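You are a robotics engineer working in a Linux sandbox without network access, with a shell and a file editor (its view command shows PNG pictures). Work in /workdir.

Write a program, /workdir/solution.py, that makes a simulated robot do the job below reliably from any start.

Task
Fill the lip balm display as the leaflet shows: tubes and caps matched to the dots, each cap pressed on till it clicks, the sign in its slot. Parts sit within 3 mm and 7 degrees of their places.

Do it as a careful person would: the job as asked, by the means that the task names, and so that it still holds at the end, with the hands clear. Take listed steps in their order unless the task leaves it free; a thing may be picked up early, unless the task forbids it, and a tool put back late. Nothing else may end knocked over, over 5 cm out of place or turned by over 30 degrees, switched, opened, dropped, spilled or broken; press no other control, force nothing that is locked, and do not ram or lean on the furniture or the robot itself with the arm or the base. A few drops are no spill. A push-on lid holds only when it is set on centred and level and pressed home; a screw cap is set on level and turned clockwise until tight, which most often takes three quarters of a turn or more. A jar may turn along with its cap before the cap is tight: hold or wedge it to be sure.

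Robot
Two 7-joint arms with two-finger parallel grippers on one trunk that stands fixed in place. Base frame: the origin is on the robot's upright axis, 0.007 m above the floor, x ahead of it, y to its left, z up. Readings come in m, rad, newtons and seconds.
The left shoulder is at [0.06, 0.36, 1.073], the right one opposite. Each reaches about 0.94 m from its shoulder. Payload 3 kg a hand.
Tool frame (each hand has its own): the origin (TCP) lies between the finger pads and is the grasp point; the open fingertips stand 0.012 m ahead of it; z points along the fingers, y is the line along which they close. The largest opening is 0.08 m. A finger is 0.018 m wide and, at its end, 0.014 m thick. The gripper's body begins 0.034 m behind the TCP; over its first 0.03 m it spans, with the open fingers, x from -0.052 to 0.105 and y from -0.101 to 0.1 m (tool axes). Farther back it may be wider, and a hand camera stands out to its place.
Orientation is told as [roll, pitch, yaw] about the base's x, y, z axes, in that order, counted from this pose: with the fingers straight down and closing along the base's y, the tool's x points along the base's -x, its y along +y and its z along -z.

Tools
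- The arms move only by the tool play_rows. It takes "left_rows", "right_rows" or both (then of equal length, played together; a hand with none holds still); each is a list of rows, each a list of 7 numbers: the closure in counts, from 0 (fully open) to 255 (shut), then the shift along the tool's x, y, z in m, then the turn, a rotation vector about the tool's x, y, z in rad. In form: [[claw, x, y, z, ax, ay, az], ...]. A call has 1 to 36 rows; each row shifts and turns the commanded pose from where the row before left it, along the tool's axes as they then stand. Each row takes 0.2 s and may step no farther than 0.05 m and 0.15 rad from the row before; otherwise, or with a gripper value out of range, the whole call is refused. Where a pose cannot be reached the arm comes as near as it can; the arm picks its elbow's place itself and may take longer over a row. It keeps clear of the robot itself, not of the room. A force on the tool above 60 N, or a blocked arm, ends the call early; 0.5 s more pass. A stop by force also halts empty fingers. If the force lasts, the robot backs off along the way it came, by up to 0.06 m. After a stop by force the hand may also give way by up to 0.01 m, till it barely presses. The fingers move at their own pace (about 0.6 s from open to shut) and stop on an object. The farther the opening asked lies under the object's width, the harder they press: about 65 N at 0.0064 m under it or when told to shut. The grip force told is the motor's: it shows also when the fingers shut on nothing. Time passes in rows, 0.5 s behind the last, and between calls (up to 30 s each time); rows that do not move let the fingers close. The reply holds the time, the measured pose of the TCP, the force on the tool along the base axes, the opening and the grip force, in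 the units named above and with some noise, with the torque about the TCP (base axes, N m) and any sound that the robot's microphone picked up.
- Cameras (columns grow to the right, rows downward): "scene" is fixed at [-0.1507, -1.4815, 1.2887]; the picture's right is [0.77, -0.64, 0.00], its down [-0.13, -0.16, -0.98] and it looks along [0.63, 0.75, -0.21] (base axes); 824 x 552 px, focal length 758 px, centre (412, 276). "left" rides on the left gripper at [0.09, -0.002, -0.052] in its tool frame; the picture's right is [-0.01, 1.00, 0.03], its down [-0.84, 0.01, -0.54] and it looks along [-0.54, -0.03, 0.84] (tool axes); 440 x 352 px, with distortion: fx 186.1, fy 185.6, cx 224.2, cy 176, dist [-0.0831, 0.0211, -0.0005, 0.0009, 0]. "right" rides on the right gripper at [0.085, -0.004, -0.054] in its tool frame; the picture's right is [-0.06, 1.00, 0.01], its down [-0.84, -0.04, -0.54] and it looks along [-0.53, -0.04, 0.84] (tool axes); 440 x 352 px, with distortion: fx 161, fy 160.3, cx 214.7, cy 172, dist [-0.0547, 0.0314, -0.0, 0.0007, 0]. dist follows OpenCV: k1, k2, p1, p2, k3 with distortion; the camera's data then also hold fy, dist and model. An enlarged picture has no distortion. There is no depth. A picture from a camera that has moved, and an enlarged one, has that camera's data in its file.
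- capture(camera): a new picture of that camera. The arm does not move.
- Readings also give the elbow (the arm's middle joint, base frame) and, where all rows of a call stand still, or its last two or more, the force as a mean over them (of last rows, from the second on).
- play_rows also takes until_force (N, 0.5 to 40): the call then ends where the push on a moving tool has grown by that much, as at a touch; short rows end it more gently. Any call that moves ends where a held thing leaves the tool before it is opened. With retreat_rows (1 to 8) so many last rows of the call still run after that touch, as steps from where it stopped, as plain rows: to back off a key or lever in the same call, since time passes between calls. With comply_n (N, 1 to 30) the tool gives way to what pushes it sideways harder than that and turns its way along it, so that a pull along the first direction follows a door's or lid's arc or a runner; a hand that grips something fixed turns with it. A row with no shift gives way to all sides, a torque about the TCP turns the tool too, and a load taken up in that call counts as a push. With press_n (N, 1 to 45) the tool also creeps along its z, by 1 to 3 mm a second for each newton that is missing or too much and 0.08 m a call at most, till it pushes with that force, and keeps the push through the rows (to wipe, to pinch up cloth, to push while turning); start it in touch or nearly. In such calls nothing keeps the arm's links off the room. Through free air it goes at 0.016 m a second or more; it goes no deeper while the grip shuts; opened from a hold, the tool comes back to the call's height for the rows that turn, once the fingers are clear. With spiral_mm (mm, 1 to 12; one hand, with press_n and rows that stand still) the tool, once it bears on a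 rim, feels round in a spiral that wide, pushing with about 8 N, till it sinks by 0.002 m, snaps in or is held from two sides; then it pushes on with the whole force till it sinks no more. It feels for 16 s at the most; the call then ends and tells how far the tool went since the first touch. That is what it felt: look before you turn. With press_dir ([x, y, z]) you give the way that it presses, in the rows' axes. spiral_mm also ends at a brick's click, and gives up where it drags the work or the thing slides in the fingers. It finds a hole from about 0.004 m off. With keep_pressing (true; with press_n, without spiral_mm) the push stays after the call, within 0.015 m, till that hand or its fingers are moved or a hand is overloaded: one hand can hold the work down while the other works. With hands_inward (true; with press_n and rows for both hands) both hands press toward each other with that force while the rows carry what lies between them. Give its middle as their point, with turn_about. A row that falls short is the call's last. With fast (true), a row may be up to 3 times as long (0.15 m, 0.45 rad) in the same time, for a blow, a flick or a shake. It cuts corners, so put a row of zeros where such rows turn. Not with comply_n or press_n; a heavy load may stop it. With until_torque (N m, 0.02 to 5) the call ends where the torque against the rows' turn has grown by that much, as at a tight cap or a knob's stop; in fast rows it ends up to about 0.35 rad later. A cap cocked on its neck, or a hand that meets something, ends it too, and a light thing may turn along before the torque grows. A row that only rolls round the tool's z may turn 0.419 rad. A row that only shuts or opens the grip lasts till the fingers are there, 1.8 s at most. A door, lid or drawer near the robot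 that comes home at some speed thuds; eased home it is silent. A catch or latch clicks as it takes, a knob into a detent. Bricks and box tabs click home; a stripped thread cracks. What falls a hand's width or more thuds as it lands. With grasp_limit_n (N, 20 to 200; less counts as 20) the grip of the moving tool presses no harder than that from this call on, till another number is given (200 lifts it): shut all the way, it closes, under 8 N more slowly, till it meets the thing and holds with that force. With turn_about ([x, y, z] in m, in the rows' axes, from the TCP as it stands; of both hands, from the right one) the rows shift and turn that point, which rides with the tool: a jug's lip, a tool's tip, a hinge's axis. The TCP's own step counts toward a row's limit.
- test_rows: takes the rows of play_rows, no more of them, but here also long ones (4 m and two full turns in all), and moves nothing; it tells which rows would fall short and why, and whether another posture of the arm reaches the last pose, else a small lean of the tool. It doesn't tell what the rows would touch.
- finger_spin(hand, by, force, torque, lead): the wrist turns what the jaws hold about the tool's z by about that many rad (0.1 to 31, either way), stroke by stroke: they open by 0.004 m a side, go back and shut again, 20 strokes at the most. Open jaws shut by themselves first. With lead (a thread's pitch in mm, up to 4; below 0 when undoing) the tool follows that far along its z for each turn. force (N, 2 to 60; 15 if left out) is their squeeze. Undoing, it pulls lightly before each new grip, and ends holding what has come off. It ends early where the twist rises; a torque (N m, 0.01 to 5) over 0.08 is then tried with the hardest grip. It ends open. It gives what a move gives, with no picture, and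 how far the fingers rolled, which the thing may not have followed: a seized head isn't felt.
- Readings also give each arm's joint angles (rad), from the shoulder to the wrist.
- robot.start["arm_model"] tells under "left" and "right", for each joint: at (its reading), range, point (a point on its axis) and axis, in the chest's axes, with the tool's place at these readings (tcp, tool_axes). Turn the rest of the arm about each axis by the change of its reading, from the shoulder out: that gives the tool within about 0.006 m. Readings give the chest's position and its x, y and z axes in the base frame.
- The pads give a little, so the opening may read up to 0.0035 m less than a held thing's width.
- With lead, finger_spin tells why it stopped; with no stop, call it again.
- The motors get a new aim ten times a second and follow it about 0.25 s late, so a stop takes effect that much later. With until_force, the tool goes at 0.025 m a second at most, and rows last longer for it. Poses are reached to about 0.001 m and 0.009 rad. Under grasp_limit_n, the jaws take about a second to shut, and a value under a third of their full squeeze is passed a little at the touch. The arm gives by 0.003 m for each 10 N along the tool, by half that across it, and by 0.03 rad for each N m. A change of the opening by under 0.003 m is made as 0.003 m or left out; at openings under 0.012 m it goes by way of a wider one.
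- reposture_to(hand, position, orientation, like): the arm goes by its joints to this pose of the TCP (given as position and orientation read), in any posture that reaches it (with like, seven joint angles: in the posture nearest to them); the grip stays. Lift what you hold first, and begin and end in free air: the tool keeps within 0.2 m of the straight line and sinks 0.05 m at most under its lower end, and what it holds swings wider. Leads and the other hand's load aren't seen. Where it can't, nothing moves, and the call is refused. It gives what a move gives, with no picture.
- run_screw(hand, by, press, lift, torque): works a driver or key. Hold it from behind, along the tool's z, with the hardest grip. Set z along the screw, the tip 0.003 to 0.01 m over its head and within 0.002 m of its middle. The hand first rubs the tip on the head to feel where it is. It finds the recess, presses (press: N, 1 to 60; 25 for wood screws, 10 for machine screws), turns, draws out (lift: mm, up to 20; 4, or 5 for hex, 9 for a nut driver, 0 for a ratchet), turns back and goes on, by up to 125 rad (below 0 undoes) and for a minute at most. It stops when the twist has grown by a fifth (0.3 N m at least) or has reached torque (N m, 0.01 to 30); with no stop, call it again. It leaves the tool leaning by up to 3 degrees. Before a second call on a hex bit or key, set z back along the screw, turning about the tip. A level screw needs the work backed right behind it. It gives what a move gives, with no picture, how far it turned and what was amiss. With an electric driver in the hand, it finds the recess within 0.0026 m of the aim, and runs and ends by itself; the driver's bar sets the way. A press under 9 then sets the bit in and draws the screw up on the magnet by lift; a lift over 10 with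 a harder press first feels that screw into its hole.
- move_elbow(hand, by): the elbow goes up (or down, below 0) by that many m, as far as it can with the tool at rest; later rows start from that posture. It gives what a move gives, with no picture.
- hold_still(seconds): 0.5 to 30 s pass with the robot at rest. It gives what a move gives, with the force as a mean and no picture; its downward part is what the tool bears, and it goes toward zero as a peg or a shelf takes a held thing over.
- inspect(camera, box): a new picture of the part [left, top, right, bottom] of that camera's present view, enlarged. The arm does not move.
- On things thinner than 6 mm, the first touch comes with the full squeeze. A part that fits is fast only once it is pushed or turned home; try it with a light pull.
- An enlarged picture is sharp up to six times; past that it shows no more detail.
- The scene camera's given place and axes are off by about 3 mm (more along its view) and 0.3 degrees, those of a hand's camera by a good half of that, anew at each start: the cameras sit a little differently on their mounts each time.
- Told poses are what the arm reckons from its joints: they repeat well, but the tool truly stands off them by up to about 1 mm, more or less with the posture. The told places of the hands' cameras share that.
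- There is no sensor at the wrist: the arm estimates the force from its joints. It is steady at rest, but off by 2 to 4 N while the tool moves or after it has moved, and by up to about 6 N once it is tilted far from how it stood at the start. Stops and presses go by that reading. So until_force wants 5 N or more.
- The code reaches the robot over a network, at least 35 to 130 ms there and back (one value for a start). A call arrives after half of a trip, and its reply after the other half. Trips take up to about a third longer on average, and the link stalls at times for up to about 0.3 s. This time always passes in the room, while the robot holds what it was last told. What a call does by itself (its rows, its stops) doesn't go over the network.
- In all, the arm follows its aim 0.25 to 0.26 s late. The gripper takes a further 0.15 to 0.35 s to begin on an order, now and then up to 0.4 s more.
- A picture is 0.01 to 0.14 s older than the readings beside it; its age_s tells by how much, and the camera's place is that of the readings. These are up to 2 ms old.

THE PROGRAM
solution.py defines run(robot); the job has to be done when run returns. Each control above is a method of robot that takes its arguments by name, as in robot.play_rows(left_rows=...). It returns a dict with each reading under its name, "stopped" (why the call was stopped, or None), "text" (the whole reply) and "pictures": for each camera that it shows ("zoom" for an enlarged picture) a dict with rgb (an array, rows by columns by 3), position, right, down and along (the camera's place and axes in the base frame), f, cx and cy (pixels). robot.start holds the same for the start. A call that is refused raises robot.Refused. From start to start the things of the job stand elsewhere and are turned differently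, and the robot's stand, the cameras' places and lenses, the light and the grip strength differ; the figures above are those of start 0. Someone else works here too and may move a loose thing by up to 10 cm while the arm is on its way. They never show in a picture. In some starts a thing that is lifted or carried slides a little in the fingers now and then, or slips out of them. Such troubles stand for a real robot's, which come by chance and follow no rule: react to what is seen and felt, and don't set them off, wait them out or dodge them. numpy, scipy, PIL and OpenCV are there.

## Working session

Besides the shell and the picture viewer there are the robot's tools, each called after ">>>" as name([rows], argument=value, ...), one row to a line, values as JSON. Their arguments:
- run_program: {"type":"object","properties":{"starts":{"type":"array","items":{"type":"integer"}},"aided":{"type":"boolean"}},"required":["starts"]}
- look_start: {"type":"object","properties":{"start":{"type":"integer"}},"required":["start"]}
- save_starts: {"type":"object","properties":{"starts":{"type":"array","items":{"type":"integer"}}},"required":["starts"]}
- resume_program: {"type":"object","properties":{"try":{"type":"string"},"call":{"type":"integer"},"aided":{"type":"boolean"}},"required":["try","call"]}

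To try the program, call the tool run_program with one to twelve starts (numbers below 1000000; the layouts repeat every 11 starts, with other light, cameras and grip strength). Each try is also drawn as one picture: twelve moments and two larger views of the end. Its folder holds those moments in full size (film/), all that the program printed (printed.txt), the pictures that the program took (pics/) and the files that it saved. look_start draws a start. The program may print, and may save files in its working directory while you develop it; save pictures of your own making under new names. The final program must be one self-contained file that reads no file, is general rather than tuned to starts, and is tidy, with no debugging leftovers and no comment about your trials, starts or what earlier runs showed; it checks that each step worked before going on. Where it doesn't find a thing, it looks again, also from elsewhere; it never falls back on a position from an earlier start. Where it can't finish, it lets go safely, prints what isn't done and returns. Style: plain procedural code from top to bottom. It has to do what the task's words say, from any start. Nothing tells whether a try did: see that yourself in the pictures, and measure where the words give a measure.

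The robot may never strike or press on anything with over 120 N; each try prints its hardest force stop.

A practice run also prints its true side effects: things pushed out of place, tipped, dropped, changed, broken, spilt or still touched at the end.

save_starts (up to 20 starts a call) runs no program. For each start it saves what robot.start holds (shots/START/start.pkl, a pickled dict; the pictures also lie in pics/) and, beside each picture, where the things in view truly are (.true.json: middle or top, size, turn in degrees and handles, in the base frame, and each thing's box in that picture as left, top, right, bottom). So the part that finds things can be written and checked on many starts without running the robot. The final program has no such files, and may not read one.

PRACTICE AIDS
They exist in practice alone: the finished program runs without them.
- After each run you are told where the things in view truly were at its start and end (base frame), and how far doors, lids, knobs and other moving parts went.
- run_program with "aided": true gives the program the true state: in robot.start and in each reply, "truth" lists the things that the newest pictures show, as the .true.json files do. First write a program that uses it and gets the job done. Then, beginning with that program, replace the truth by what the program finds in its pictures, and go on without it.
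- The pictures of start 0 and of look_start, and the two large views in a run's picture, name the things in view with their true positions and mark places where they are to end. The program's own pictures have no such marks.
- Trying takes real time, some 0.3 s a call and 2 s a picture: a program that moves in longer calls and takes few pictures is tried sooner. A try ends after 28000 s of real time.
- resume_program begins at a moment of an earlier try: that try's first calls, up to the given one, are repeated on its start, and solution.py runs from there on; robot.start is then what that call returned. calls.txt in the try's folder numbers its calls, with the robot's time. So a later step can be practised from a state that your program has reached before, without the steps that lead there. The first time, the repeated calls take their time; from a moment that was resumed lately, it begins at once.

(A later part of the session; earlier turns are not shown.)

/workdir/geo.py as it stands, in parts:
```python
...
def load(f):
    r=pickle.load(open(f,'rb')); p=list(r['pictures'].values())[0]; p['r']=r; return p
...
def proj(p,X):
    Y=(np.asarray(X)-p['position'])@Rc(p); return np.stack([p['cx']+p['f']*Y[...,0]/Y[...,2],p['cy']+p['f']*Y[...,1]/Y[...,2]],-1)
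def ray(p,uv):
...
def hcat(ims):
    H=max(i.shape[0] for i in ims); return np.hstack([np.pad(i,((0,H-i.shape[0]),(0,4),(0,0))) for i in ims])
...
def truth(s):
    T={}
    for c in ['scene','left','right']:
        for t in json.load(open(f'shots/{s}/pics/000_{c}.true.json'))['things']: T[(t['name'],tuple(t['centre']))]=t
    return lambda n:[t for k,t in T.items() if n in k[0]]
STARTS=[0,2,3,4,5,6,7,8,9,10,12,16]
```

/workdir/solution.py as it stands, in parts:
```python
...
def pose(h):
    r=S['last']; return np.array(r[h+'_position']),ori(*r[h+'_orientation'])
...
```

View /workdir/v/a.png

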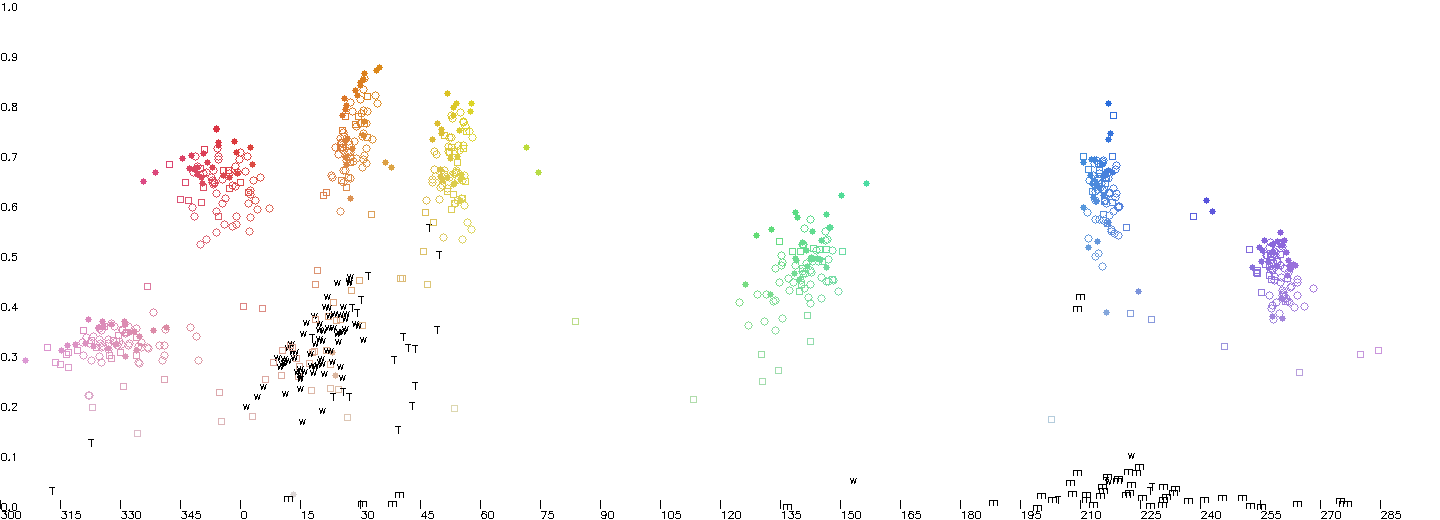

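```bash
mkdir -p /workdir/src; cd /workdir
cat > src/p1_head.py <<'E'
"""Fill the lip balm display: back row tubes, their caps, front row tubes, their caps, then the sign.

Everything is found with the two hand cameras.  Known shapes are fitted to the edges in enlarged
pictures, grasps are chosen for reach and clearance, and each step is looked at or felt afterwards.
"""
import cv2
import numpy as np
from scipy.spatial.transform import Rotation

MM = 0.001
UP = np.array([0.0, 0.0, 1.0])
FINGERS_DOWN = np.diag([-1.0, 1.0, -1.0])

# Colours as (hue in degrees, half width of the hue band, saturation from, saturation to).
COLOURS = {
    "red": (354, 17, 0.48, 1.1), "orange": (28, 12, 0.56, 1.1), "yellow": (53, 12, 0.52, 1.1),
    "green": (142, 32, 0.27, 1.1), "blue": (213, 17, 0.36, 1.1), "purple": (260, 22, 0.27, 1.1),
    "pink": (326, 24, 0.20, 0.48),
}
BACK_ROW = ("red", "orange", "yellow", "green")
FRONT_ROW = ("blue", "purple", "pink")

# The kit's nominal shapes.  All of them are multiplied by one scale, which is measured.
# Stand frame: x toward its back, y to the left, z up from the mat.
HOLES = {"red": (10, 66, 43), "orange": (10, 22, 43), "yellow": (10, -22, 43), "green": (10, -66, 43),
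         "blue": (-34, 44, 28), "purple": (-34, 0, 28), "pink": (-34, -44, 28)}
HOLE_RADIUS, HOLE_DEPTH, DOT_RADIUS, DOT_AHEAD = 8.5, 16.0, 4.0, 16.5
STAND_BLOCKS = ((-60, 60, 90, 28), (-14, 32, 90, 43), (38.5, 57.5, 78.5, 59))  # x from, x to, half length, top
SLOT_X, SLOT_HALF_WIDTH, SLOT_HALF_LENGTH, SLOT_DEPTH = 48.0, 2.7, 71.0, 20.0
TUBE_RADIUS, TUBE_BODY, TUBE_LENGTH, NECK_RADIUS, NECK_CHAMFER = 8.0, 50.0, 64.0, 6.7, 1.4
CAP_RADIUS, CAP_LENGTH, CAP_CHAMFER = 8.3, 19.5, 1.0
SIGN_HALF_LENGTH, SIGN_HEIGHT, SIGN_STRIPE, SIGN_THICKNESS = 70.0, 88.0, 6.0, 2.0

# The finger pads in the tool frame.
PAD_HALF_WIDTH, PAD_BACK, PAD_TIP, PAD_THICKNESS = 8.7 * MM, -5.2 * MM, 12.2 * MM, 9.0 * MM

arms = {}
world = {}


# ---------------------------------------------------------------- geometry

def unit(vectors):
    return vectors / np.maximum(np.linalg.norm(vectors, axis=-1, keepdims=True), 1e-12)


def turn(rotation_vector):
    return Rotation.from_rotvec(rotation_vector).as_matrix()


def yawed(angle):
    return turn(UP * angle)


def rotation_between(a, b):
    """The shortest turn that takes direction a to direction b."""
    axis = np.cross(a, b)
    return turn(unit(axis) * np.arctan2(np.linalg.norm(axis), a @ b))


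def angle_between(a, b):
    return np.arctan2(np.linalg.norm(np.cross(a, b)), a @ b)


def wrap(angle):
    return (angle + np.pi) % (2 * np.pi) - np.pi


def tool_axes(yaw, tilt=0.0):
    """Fingers down and closing level, then pointed outward by the tilt, which lowers the camera."""
    return yawed(yaw) @ turn([0.0, -tilt, 0.0]) @ FINGERS_DOWN


def size(nominal_mm):
    return np.asarray(nominal_mm, float) * MM * world["scale"]


def placed(pose, nominal_mm):
    """A point of a thing, given in the thing's own nominal millimetres, in the base frame."""
    return pose[0] + size(nominal_mm) @ pose[1].T


def in_frame(frame, pose):
    return frame[1].T @ (pose[0] - frame[0]), frame[1].T @ pose[1]


def from_frame(frame, pose):
    return frame[0] + frame[1] @ pose[0], frame[1] @ pose[1]


def yaw_of(axes):
    return np.arctan2(axes[1, 0], axes[0, 0])

E
cat > src/p3_vision.py <<'E'

# ---------------------------------------------------------------- pictures

def make_view(arm, picture):
    """A picture with its corrected camera, the tool's pose at that moment and its colour maps."""
    axes = np.array([picture["right"], picture["down"], picture["along"]], float).T
    left, _, right = np.linalg.svd(axes)
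    axes = left @ right
    tool_r = axes @ arm["camera_axes"].T
    tool_p = np.array(picture["position"], float) - tool_r @ arm["camera_place"]
    view = {"eye": tool_p + tool_r @ (arm["camera_place"] + arm["camera_shift"]), "axes": axes,
            "f": float(picture["f"]), "centre": np.array([picture["cx"], picture["cy"]], float),
            "tool": (tool_p, tool_r), "width": arm["width"], "maps": {}}
    view["rgb"] = cv2.GaussianBlur(picture["rgb"].astype(np.float32), (0, 0), 0.8) / np.float32(arm["white"])
    view["hsv"] = cv2.cvtColor(view["rgb"], cv2.COLOR_RGB2HSV)
    return view


def project(view, points):
    local = (points - view["eye"]) @ view["axes"]
    return view["centre"] + view["f"] * local[..., :2] / np.maximum(local[..., 2:], 0.005)


def rays(view, pixels):
    flat = (np.asarray(pixels, float) - view["centre"]) / view["f"]
    return np.concatenate([flat, np.ones_like(flat[..., :1])], axis=-1) @ view["axes"].T


def on_level(view, pixels, height):
    ray = rays(view, pixels)
    return view["eye"] + ray * ((height - view["eye"][2]) / np.minimum(ray[..., 2:], -0.01))


def pixels_per_metre(view, point):
    return view["f"] / max((point - view["eye"]) @ view["axes"][:, 2], 0.01)


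def in_picture(view, pixels, margin=0):
    height, width = view["rgb"].shape[:2]
    return np.all((pixels >= margin) & (pixels <= np.array([width, height]) - 1 - margin), axis=-1)


def sample(image, pixels):
    pixels = np.float32(pixels)
    return cv2.remap(image, pixels[..., 0], pixels[..., 1], cv2.INTER_LINEAR, borderMode=cv2.BORDER_REPLICATE)


def colour_map(view, colour):
    """How well each pixel matches one of the kit's colours, from 0 to 1."""
    if colour not in view["maps"]:
        hue, half_width, least, most = COLOURS[colour]
        h, s, v = cv2.split(view["hsv"])
        off = np.abs((h - hue + 180) % 360 - 180)
        match = np.clip((half_width - off) / 6 + 0.5, 0, 1) * np.clip((s - least) / 0.14 + 0.5, 0, 1)
        view["maps"][colour] = match * np.clip((most - s) / 0.06 + 0.5, 0, 1) * np.clip((v - 12) / 12, 0, 1)
    return view["maps"][colour]


def colour_mask(view, colour):
    """The pixels of a colour, leaving out broad areas such as a wooden top of a similar shade."""
    if (colour, "mask") not in view["maps"]:
        mask = colour_map(view, colour) > 0.5
        if colour in ("orange", "yellow"):
            span = int(0.04 * view["f"] / max(view["eye"][2] - world["mat"], 0.1)) | 1
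            saturation = view["hsv"][..., 1]
            broad = cv2.morphologyEx(cv2.medianBlur(saturation, 5), cv2.MORPH_OPEN, np.ones((span, span), np.uint8))
            mask &= saturation > broad + 0.1
        view["maps"][colour, "mask"] = cv2.morphologyEx(np.uint8(mask), cv2.MORPH_OPEN, np.ones((2, 2), np.uint8))
    return view["maps"][colour, "mask"]


def blobs(view, colour, least=6):
    """The connected patches of a colour, each as an array of pixels."""
    count, labels, stats, _ = cv2.connectedComponentsWithStats(colour_mask(view, colour))
    biggest = sorted(range(1, count), key=lambda i: -stats[i, cv2.CC_STAT_AREA])[:25]
    return [np.argwhere(labels == i)[:, ::-1].astype(float) for i in biggest if stats[i, cv2.CC_STAT_AREA] >= least]


def balance_white(arm, view):
    """Take the pale mat, which fills most of the work area, as the camera's white."""
    height, width = view["rgb"].shape[:2]
    spots = on_level(view, np.dstack(np.meshgrid(np.arange(width), np.arange(height))), world["mat"])
    pixels = view["rgb"][(np.abs(spots[..., 0] - 0.76) < 0.1) & (np.abs(spots[..., 1]) < 0.3)]
    palest = pixels.min(axis=1)
    white = np.median(pixels[palest >= np.median(palest)], axis=0) * arm["white"]
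    arm["white"] = white / white.mean()


# ---------------------------------------------------------------- fitting outlines to edges
# An outline is a list of strokes (points, outward directions, what lies inside).  Inside is a
# colour's name, "dark", "light" or "any".

def line(start, end, outward, inside, count):
    points = np.linspace(start, end, count)
    return points, np.broadcast_to(np.asarray(outward, float), points.shape), inside, np.broadcast_to(unit(points[-1] - points[0]), points.shape)


def arc(centre, a, b, radius, angles, inside, outward=None):
    spokes = np.cos(angles)[:, None] * a + np.sin(angles)[:, None] * b
    along = -np.sin(angles)[:, None] * a + np.cos(angles)[:, None] * b
    return centre + radius * spokes, spokes if outward is None else np.broadcast_to(outward, spokes.shape), inside, along


def find_edges(view, pixels, normals, inside, reach):
    """Along each normal, the offset in pixels of the best edge of the wanted kind, and whether there is one."""
    steps = np.arange(-np.ceil(reach) - 3, np.ceil(reach) + 3.1, 0.5)
    track = pixels[:, None] + steps[:, None] * normals[:, None]
    side = normals[:, None, ::-1] * [1.2, -1.2]
    strip = (sample(view["rgb"], track) + sample(view["rgb"], track + side) + sample(view["rgb"], track - side)) / 3
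    change = strip[:, 8:-4] - strip[:, 4:-8]
    strength = np.linalg.norm(change, axis=2)
    if inside in COLOURS:
        match = sample(colour_map(view, inside), track)
        fitting = np.clip(match[:, :-12] - match[:, 12:], 0, 1)
    elif inside == "any":
        fitting = np.ones_like(strength)
    else:
        fitting = (change.sum(axis=2) > 0) == (inside == "dark")
    offsets = steps[6:-6]
    peak = np.zeros_like(strength, bool)
    peak[:, 1:-1] = (strength[:, 1:-1] >= strength[:, :-2]) & (strength[:, 1:-1] > strength[:, 2:])
    contrast = strength / (strip[:, 6:-6].mean(axis=2) + 40)
    score = peak * fitting * np.minimum(contrast, 0.5) * (contrast > 0.045) * np.exp(-0.7 * (offsets / reach) ** 2)
    best = np.clip(score.argmax(axis=1), 1, len(offsets) - 2)
    rows = np.arange(len(best))
    before, at, after = strength[rows, best - 1], strength[rows, best], strength[rows, best + 1]
    fine = np.clip((after - before) / np.maximum(2 * (2 * at - before - after), 1e-6), -1, 1)
    return offsets[best] + 0.5 * fine, score[rows, best] > 0.015


def match_outline(view, strokes, reach, hidden):
    """For the outline's points: the normals, the edges' places, which are in sight and which have an edge."""
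    points, outward, along = (np.concatenate([stroke[i] for stroke in strokes]) for i in (0, 1, 3))
    insides = np.concatenate([[stroke[2]] * len(stroke[0]) for stroke in strokes])
    pixels = project(view, points)
    normals = unit(project(view, points + 1e-4 * along) - pixels)[:, ::-1] * [1, -1]
    normals *= np.where(np.sum(normals * (project(view, points + 1e-4 * outward) - pixels), axis=1) < 0, -1, 1)[:, None]
    in_sight = in_picture(view, pixels, 4) & ~hidden(view, points)
    offsets, found = np.zeros(len(points)), np.zeros(len(points), bool)
    for inside in set(insides[in_sight]):
        chosen = in_sight & (insides == inside)
        offsets[chosen], found[chosen] = find_edges(view, pixels[chosen], normals[chosen], inside, reach)
    return normals, pixels + offsets[:, None] * normals, in_sight, found


def nothing_hidden(view, points):
    return np.zeros(len(points), bool)


def fit_outline(views, outline, spread, search, hidden=nothing_hidden):
    """Adjust the numbers that outline(numbers, view) takes, from zero, till it lies on the pictures' edges.

    spread says how far each number is expected to be off, search how far (m) to look for edges at first.
    Returns the numbers, the share of the visible outline that lies on an edge, and that many points.
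    """
    spread = np.asarray(spread, float)
    free = np.flatnonzero(spread > 0)
    numbers = np.zeros(len(spread))

    def pixels_of(values, view):
        return project(view, np.concatenate([stroke[0] for stroke in outline(values, view)]))

    for narrowing in (1.0, 0.7, 0.45, 0.25, 0.1, 0.0):
        misses, slopes, widths, visible = [], [], [], 0
        for view in views:
            strokes = outline(numbers, view)
            reach = float(np.clip(search * narrowing * pixels_per_metre(view, strokes[0][0][0]), 3, 45))
            normals, edges, in_sight, found = match_outline(view, strokes, reach, hidden)
            now = pixels_of(numbers, view)
            moved = [pixels_of(numbers + 0.01 * spread * (np.arange(len(spread)) == i), view) for i in free]
            slopes.append(np.array([100 * np.sum(normals * (then - now), axis=1) for then in moved]).T[found])
            misses.append(np.sum(normals * (edges - now), axis=1)[found])
            widths.append(np.full(found.sum(), reach))
            visible += in_sight.sum()
        miss, slope, width = np.concatenate(misses), np.concatenate(slopes), np.concatenate(widths)
        step = np.zeros(len(free))
        for tightening in (0.6, 0.4, 0.25, 0.15, 0.1):
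            tolerance = np.maximum(width * tightening, 0.7)
            weight = 1 / (1 + ((miss - slope @ step) / tolerance) ** 2) ** 2 / np.maximum(tolerance, 1.0) ** 2
            step = np.linalg.solve((slope.T * weight) @ slope + np.eye(len(free)),
                                   (slope.T * weight) @ miss - numbers[free] / spread[free])
        numbers[free] += step * spread[free]
    good = int(np.sum(np.abs(miss - slope @ step) < 1.3))
    return numbers, good / max(visible, 1), good


def fit_pose(views, outline, pose, shift, tilt, spin, search, hidden=nothing_hidden, pivot=(0, 0, 0)):
    """Refine a thing's pose.  shift is the expected error along the base axes; tilt and spin those of its turn."""
    centre = placed(pose, pivot)

    def adjusted(numbers):
        change = turn(pose[1] @ numbers[3:6])
        return centre + numbers[:3] + change @ (pose[0] - centre), change @ pose[1]

    spread = [*np.broadcast_to(shift, 3), *np.broadcast_to(tilt, 2), spin]
    numbers, share, count = fit_outline(views, lambda n, view: outline(adjusted(n), view), spread, search, hidden)
    return adjusted(numbers), share, count


# ---------------------------------------------------------------- the shapes' outlines

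def pad_outline(tool, width):
    """The pads' edges as the hand's own camera sees them."""
    strokes = []
    for side in (-1, 1):
        inner, outer = side * (width / 2 + 1.5 * MM), side * (width / 2 + PAD_THICKNESS)
        x = PAD_HALF_WIDTH
        strokes += [line([x, outer, PAD_BACK + MM], [x, outer, PAD_TIP - 5 * MM], [0, side, 0], "dark", 10),
                    line([-x, inner, PAD_BACK], [-x, outer - side * MM, PAD_BACK], [-1, 0, -1], "dark", 8),
                    line([x - 0.4 * MM, inner, PAD_TIP - 1.5 * MM], [x - 0.4 * MM, outer - side * MM, PAD_TIP - 1.5 * MM], [0, 0, 1], "dark", 8)]
    return [(tool[0] + p @ tool[1].T, out @ tool[1].T, inside, along @ tool[1].T) for p, out, inside, along in strokes]


def stand_outline(pose, view):
    x, y, z = pose[1].T
    round_about = np.linspace(0, 2 * np.pi, 16, endpoint=False)
    strokes = []
    for colour, hole in HOLES.items():
        strokes.append(arc(placed(pose, np.subtract(hole, (DOT_AHEAD, 0, 0))), x, y, size(DOT_RADIUS), round_about, colour))
        strokes.append(arc(placed(pose, hole), x, y, size(HOLE_RADIUS), round_about, "dark"))
    return strokes


def round_outline(pose, view, radius, low, high, inside, ends=(True, True), chamfer=0.0, count=14):
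    """The silhouette of a cylinder that runs from low to high along the pose's z."""
    axis = pose[1][:, 2]
    to_eye = view["eye"] - pose[0]
    facing = to_eye - axis * (to_eye @ axis)
    a, b = unit(facing), np.cross(axis, unit(facing))
    grazing = np.arccos(min(size(radius) / max(np.linalg.norm(facing), 1e-6), 1.0))
    strokes = []
    for side in (-1, 1):
        spoke = np.cos(grazing) * a + side * np.sin(grazing) * b
        foot = pose[0] + size(radius) * spoke
        strokes.append(line(foot + axis * size(low + 1), foot + axis * size(high - chamfer - 1), spoke, inside, count))
    for wanted, level, way in ((ends[0], low, -1), (ends[1], high, 1)):
        if wanted:
            face_shows = way * (to_eye @ axis - size(level)) > 0
            cut = chamfer if way > 0 else 0.0
            rim = (level, radius - cut)
            if cut and abs(to_eye @ axis - size(level)) > np.linalg.norm(facing):
                rim = (level - cut, radius)
            angles = np.linspace(-1.0, 1.0, 11) + np.pi * face_shows
            strokes.append(arc(pose[0] + axis * size(rim[0]), a, b, size(rim[1]), angles, inside, way * axis))
    return strokes


def part_outline(kind, colour):
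    """The outline function of a tube (z from its foot to its neck) or a cap (z from its mouth to its top)."""
    def cap(pose, view):
        return round_outline(pose, view, CAP_RADIUS, 0, CAP_LENGTH, colour, chamfer=CAP_CHAMFER, count=8)

    def tube(pose, view):
        axis = pose[1][:, 2]
        a = unit(np.cross(np.cross(axis, view["eye"] - pose[0]), axis))
        collar = arc(placed(pose, (0, 0, TUBE_BODY)), a, np.cross(axis, a), size(NECK_RADIUS), np.linspace(-0.9, 0.9, 11), colour, axis)
        return (round_outline(pose, view, TUBE_RADIUS, 0, TUBE_BODY, colour, (True, False)) + [collar]
                + round_outline(pose, view, NECK_RADIUS, TUBE_BODY + 2, TUBE_LENGTH, "any", (False, True), NECK_CHAMFER, 5))

    return cap if kind == "cap" else tube


def sign_outline(pose, view):
    """The sign (x through it, y along it, z up from its lower edge): the green stripe and the side edges."""
    x, y, z = pose[1].T
    face = np.sign((view["eye"] - pose[0]) @ x) * SIGN_THICKNESS / 2
    half, top, low = SIGN_HALF_LENGTH, SIGN_HEIGHT, SIGN_HEIGHT - SIGN_STRIPE
    strokes = [line(placed(pose, (face, 2 - half, top)), placed(pose, (face, half - 2, top)), z, "green", 24),
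               line(placed(pose, (face, 2 - half, low)), placed(pose, (face, half - 2, low)), -z, "green", 24)]
    for side in (-1, 1):
        strokes.append(line(placed(pose, (face, side * half, low + 1.5)), placed(pose, (face, side * half, top - 1.5)), side * y, "green", 6))
        strokes.append(line(placed(pose, (face, side * half, 14)), placed(pose, (face, side * half, low - 2)), side * y, "any", 14))
    return strokes

E
cat > build.sh <<'E'
#!/bin/bash
cd /workdir
cat src/p[0-9]*.py > core.py
cp core.py solution.py
if [ -n "$1" ]; then cat src/$1.py >> solution.py; fi
python3 -m py_compile solution.py
E
chmod +x build.sh; ./build.sh
cat > off.py <<'E'
import pickle,numpy as np,cv2,core as C
from geo import truth,STARTS,hcat
def mkarm(r,h):
    m=r['mount']; l,_,rr=np.linalg.svd(m['R'])
    return dict(name=h,camera_axes=l@rr,camera_place=m['t'],camera_shift=np.zeros(3),white=np.ones(3),width=0.08)
def getview(arm,f,h=None):
    r=pickle.load(open(f,'rb'))
    if 'readings' in r: arm['width']=r['readings'][arm['name']+'_width']
    return C.make_view(arm,r['pictures']['zoom'])
def setup(s):
    d=f'runs/006_start{s}/'; g=truth(s); st=g('stand')[0]
    C.world.update(mat=st['foot_top_z'][0],scale=st['size'][0]/0.18)
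    A={}
    for h in ('left','right'):
        A[h]=mkarm(pickle.load(open(d+f'pad_{h}.pkl','rb')),h); C.balance_white(A[h],getview(A[h],d+f'wide_{h}.pkl'))
    c=np.array(st['centre']);c[2]=C.world['mat']
    return d,g,A,(c,C.yawed(np.radians(st['yaw']+90)))
def draw(view,strokes,z=2,hidden=None,crop=False,edges=True):
    im=np.clip(255*(view['rgb']/255)**0.75,0,255).astype(np.uint8)[:,:,::-1]
    im=cv2.resize(im,None,fx=z,fy=z,interpolation=cv2.INTER_CUBIC)
    if strokes:
        n,e,vis,found=C.match_outline(view,strokes,3,hidden or C.nothing_hidden)
        px=C.project(view,np.concatenate([s[0] for s in strokes]))
        for p,q,v,f in zip(px,e,vis,found):
            if not np.all(np.abs(p)<5000): continue
            ok=f and np.linalg.norm(p-q)<1.3
            cv2.circle(im,tuple(np.round(((p+0.5)*z-0.5)*4).astype(int).tolist()),4,(0,255,0) if ok else (0,0,255) if v else (255,128,0),-1,cv2.LINE_AA,2)
        if crop:
            lo=np.maximum((px.min(0)-12)*z,0).astype(int);hi=((px.max(0)+12)*z).astype(int); im=im[lo[1]:hi[1],lo[0]:hi[0]]
    return im[::-1,::-1].copy()
def grid(ims,cols):
    rows=[hcat(ims[i:i+cols]) for i in range(0,len(ims),cols)];W=max(r.shape[1] for r in rows)
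    return np.vstack([np.pad(r,((0,3),(0,W-r.shape[1]),(0,0))) for r in rows])
E
cat > t_pad.py <<'E'
from off import *
np.set_printoptions(precision=2,suppress=True,linewidth=150)
ims=[];all_=[]
for s in STARTS:
    d,g,A,st=setup(s)
    for h in A:
        v=getview(A[h],d+f'pad_{h}.pkl'); T=v['tool']
        ol=lambda n,view:C.pad_outline((T[0]+T[1]@n[:3],T[1]@C.turn(n[3:6])),v['width'])
        n,share,cnt=C.fit_outline([v],ol,[0.003]*3+[0.003]*3,0.006)
        print(s,h,n*1e3,round(share,2),A[h]['white']); all_.append(n)
        if s in (3,6,7,16): ims.append(draw(v,ol(n,v),2,crop=True))
print(np.mean(all_,0)*1e3,np.std(all_,0)*1e3)
cv2.imwrite('v/a.png',grid(ims,2))
E
python3 t_pad.py
```

```text
0 left [ 0.35 -0.52 -1.78  1.51  0.18 -0.81] 0.81 [1.1  1.02 0.88]
0 right [ 3.57 -0.19 -4.59 -1.27  0.22  1.06] 0.81 [1.06 1.03 0.91]
2 left [ 1.98 -0.26 -3.66 -0.12  0.15 -0.09] 0.79 [1.03 1.02 0.96]
2 right [ 2.31 -0.57  0.9   0.36  0.17 -0.01] 0.88 [1.03 1.02 0.96]
3 left [ 0.85 -0.23 -0.04 -1.95  0.18  1.32] 0.69 [1.07 1.04 0.9 ]
3 right [ 3.74 -1.01 -0.42 -1.04  0.13  0.66] 0.85 [1.12 1.03 0.85]
4 left [ 0.11 -0.05 -1.94  1.45  0.16 -0.6 ] 0.96 [1.09 1.   0.91]
4 right [ 2.7  -0.22 -2.84 -0.25  0.23  0.1 ] 0.98 [1.13 0.99 0.88]
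5 left [ 3.55  0.31 -1.89  0.76  0.12 -0.46] 0.83 [1.06 1.   0.94]
5 right [ 1.61 -1.86 -0.83 -0.09  0.18  0.26] 0.85 [1.13 0.99 0.88]
6 left [ 2.45  0.89 -1.98  1.88  0.24 -1.38] 0.77 [1.09 1.01 0.9 ]
6 right [ 4.29  0.36 -3.7   0.13  0.2   0.12] 0.88 [1.05 1.02 0.93]
7 left [ 3.01  1.37 -1.19  1.98  0.25 -1.4 ] 0.79 [1.06 1.01 0.92]
7 right [ 1.33  0.99  0.8   0.64  0.14 -0.44] 0.79 [1.06 1.01 0.93]
8 left [ 0.81  0.76  1.56  0.77  0.19 -0.6 ] 0.85 [1.04 1.06 0.91]
8 right [ 1.86 -0.83  1.01 -0.31  0.18  0.36] 0.85 [1.03 1.06 0.91]
9 left [ 2.13 -0.49 -1.19 -0.96  0.23  0.17] 0.87 [1.06 1.04 0.91]
9 right [ 2.6   0.34 -3.82 -1.17  0.17  0.28] 0.87 [1.1  1.03 0.87]
10 left [-0.96  0.27  4.58 -1.26  0.19  0.75] 0.83 [1.06 1.02 0.91]
10 right [ 0.   -1.52  1.43 -1.65  0.05  0.9 ] 0.75 [1.05 1.03 0.92]
12 left [ 2.56  0.12 -3.42 -0.14  0.14 -0.11] 0.77 [1.08 0.98 0.94]
12 right [ 0.98 -0.04 -1.   -1.74  0.01  0.91] 0.73 [1.11 0.98 0.92]
16 left [-0.54 -0.21 -0.47 -0.93 -0.01  0.38] 0.73 [1.01 1.01 0.98]
16 right [ 2.3  -0.4  -0.62 -1.34  0.1   0.74] 0.75 [1.01 1.01 0.98]
[ 1.82 -0.12 -1.05 -0.2   0.16  0.09] [1.37 0.74 2.08 1.15 0.07 0.71]
```

View /workdir/v/a.png

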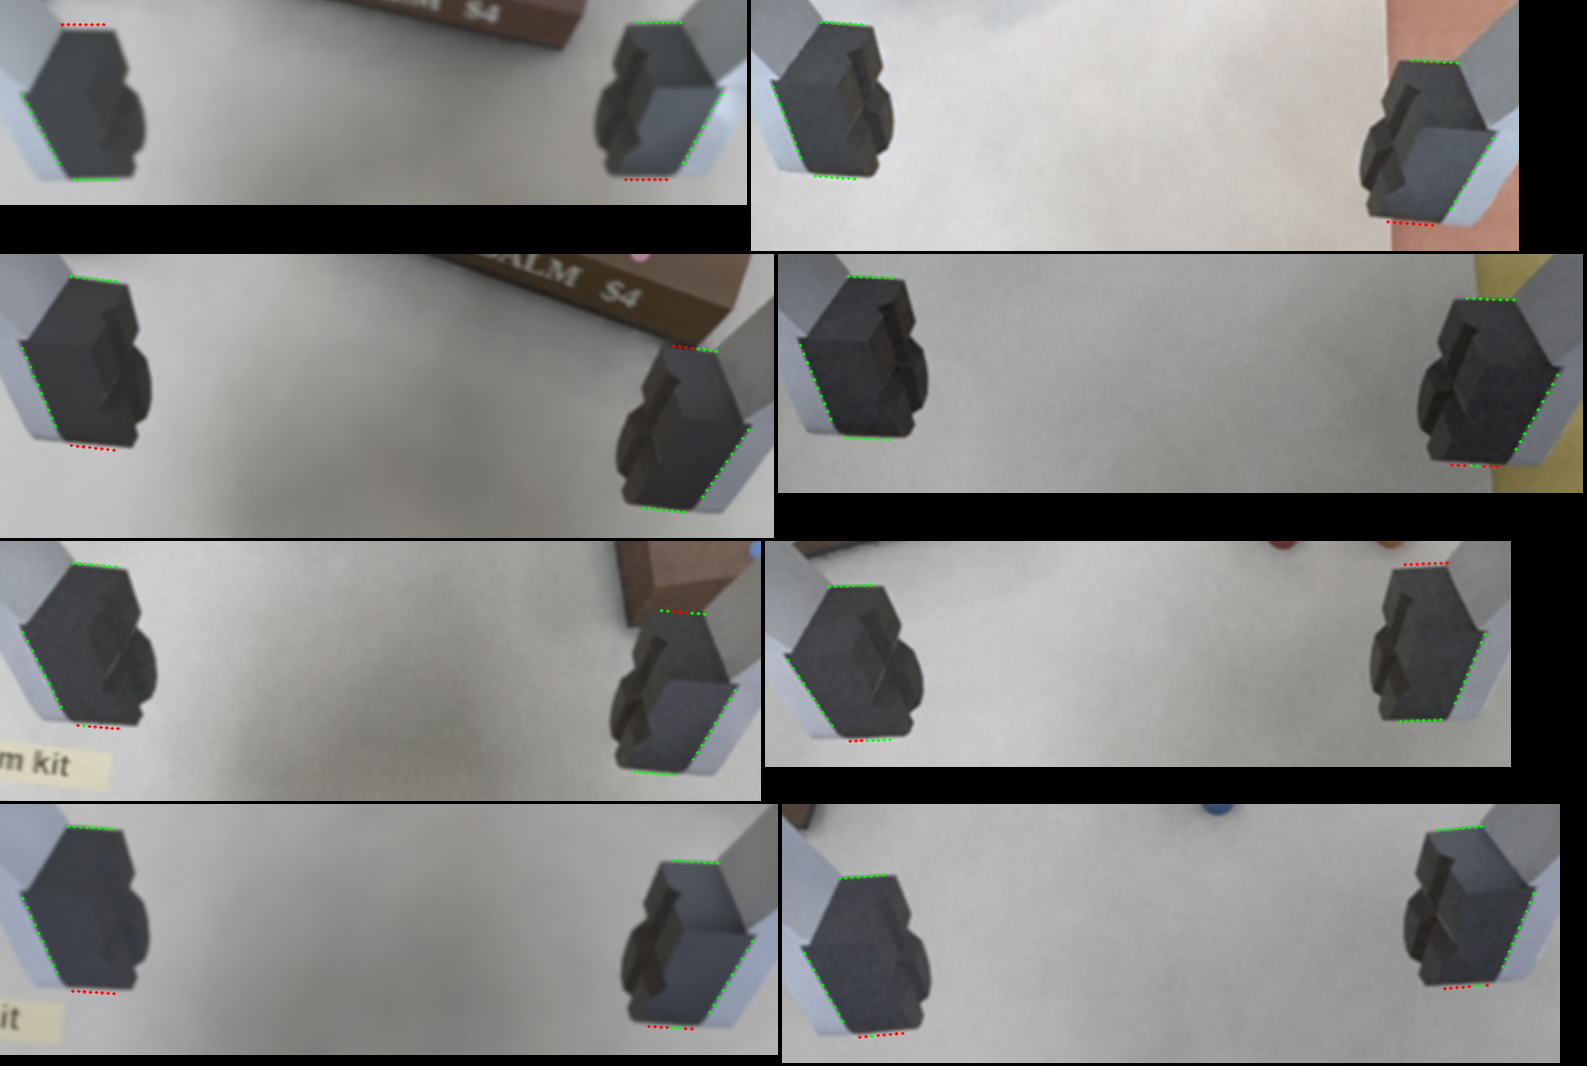

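```bash
cd /workdir && ls && cat build.sh && cat src/p1_head.py
```

```text
__pycache__
build.sh
core.py
geo.py
lib0.py
off.py
pics
reach.py
runs
sheet.py
shots
solution.py
src
start0
summ.py
t_pad.py
v
#!/bin/bash
cd /workdir
cat src/p[0-9]*.py > core.py
cp core.py solution.py
if [ -n "$1" ]; then cat src/$1.py >> solution.py; fi
python3 -m py_compile solution.py
"""Fill the lip balm display: back row tubes, their caps, front row tubes, their caps, then the sign.

Everything is found with the two hand cameras.  Known shapes are fitted to the edges in enlarged
pictures, grasps are chosen for reach and clearance, and each step is looked at or felt afterwards.
"""
import cv2
import numpy as np
from scipy.spatial.transform import Rotation

MM = 0.001
UP = np.array([0.0, 0.0, 1.0])
FINGERS_DOWN = np.diag([-1.0, 1.0, -1.0])

# Colours as (hue in degrees, half width of the hue band, saturation from, saturation to).
COLOURS = {
    "red": (354, 17, 0.48, 1.1), "orange": (28, 12, 0.56, 1.1), "yellow": (53, 12, 0.52, 1.1),
    "green": (142, 32, 0.27, 1.1), "blue": (213, 17, 0.36, 1.1), "purple": (260, 22, 0.27, 1.1),
    "pink": (326, 24, 0.20, 0.48),
}
BACK_ROW = ("red", "orange", "yellow", "green")
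FRONT_ROW = ("blue", "purple", "pink")

# The kit's nominal shapes.  All of them are multiplied by one scale, which is measured.
# Stand frame: x toward its back, y to the left, z up from the mat.
HOLES = {"red": (10, 66, 43), "orange": (10, 22, 43), "yellow": (10, -22, 43), "green": (10, -66, 43),
         "blue": (-34, 44, 28), "purple": (-34, 0, 28), "pink": (-34, -44, 28)}
HOLE_RADIUS, HOLE_DEPTH, DOT_RADIUS, DOT_AHEAD = 8.5, 16.0, 4.0, 16.5
STAND_BLOCKS = ((-60, 60, 90, 28), (-14, 32, 90, 43), (38.5, 57.5, 78.5, 59))  # x from, x to, half length, top
SLOT_X, SLOT_HALF_WIDTH, SLOT_HALF_LENGTH, SLOT_DEPTH = 48.0, 2.7, 71.0, 20.0
TUBE_RADIUS, TUBE_BODY, TUBE_LENGTH, NECK_RADIUS, NECK_CHAMFER = 8.0, 50.0, 64.0, 6.7, 1.4
CAP_RADIUS, CAP_LENGTH, CAP_CHAMFER = 8.3, 19.5, 1.0
SIGN_HALF_LENGTH, SIGN_HEIGHT, SIGN_STRIPE, SIGN_THICKNESS = 70.0, 88.0, 6.0, 2.0

# The finger pads in the tool frame.
PAD_HALF_WIDTH, PAD_BACK, PAD_TIP, PAD_THICKNESS = 8.7 * MM, -5.2 * MM, 12.2 * MM, 9.0 * MM

arms = {}
world = {}


# ---------------------------------------------------------------- geometry

def unit(vectors):
    return vectors / np.maximum(np.linalg.norm(vectors, axis=-1, keepdims=True), 1e-12)


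def turn(rotation_vector):
    return Rotation.from_rotvec(rotation_vector).as_matrix()


def yawed(angle):
    return turn(UP * angle)


def rotation_between(a, b):
    """The shortest turn that takes direction a to direction b."""
    axis = np.cross(a, b)
    return turn(unit(axis) * np.arctan2(np.linalg.norm(axis), a @ b))


def angle_between(a, b):
    return np.arctan2(np.linalg.norm(np.cross(a, b)), a @ b)


def wrap(angle):
    return (angle + np.pi) % (2 * np.pi) - np.pi


def tool_axes(yaw, tilt=0.0):
    """Fingers down and closing level, then pointed outward by the tilt, which lowers the camera."""
    return yawed(yaw) @ turn([0.0, -tilt, 0.0]) @ FINGERS_DOWN


def size(nominal_mm):
    return np.asarray(nominal_mm, float) * MM * world["scale"]


def placed(pose, nominal_mm):
    """A point of a thing, given in the thing's own nominal millimetres, in the base frame."""
    return pose[0] + size(nominal_mm) @ pose[1].T


def in_frame(frame, pose):
    return frame[1].T @ (pose[0] - frame[0]), frame[1].T @ pose[1]


def from_frame(frame, pose):
    return frame[0] + frame[1] @ pose[0], frame[1] @ pose[1]


def yaw_of(axes):
    return np.arctan2(axes[1, 0], axes[0, 0])
```

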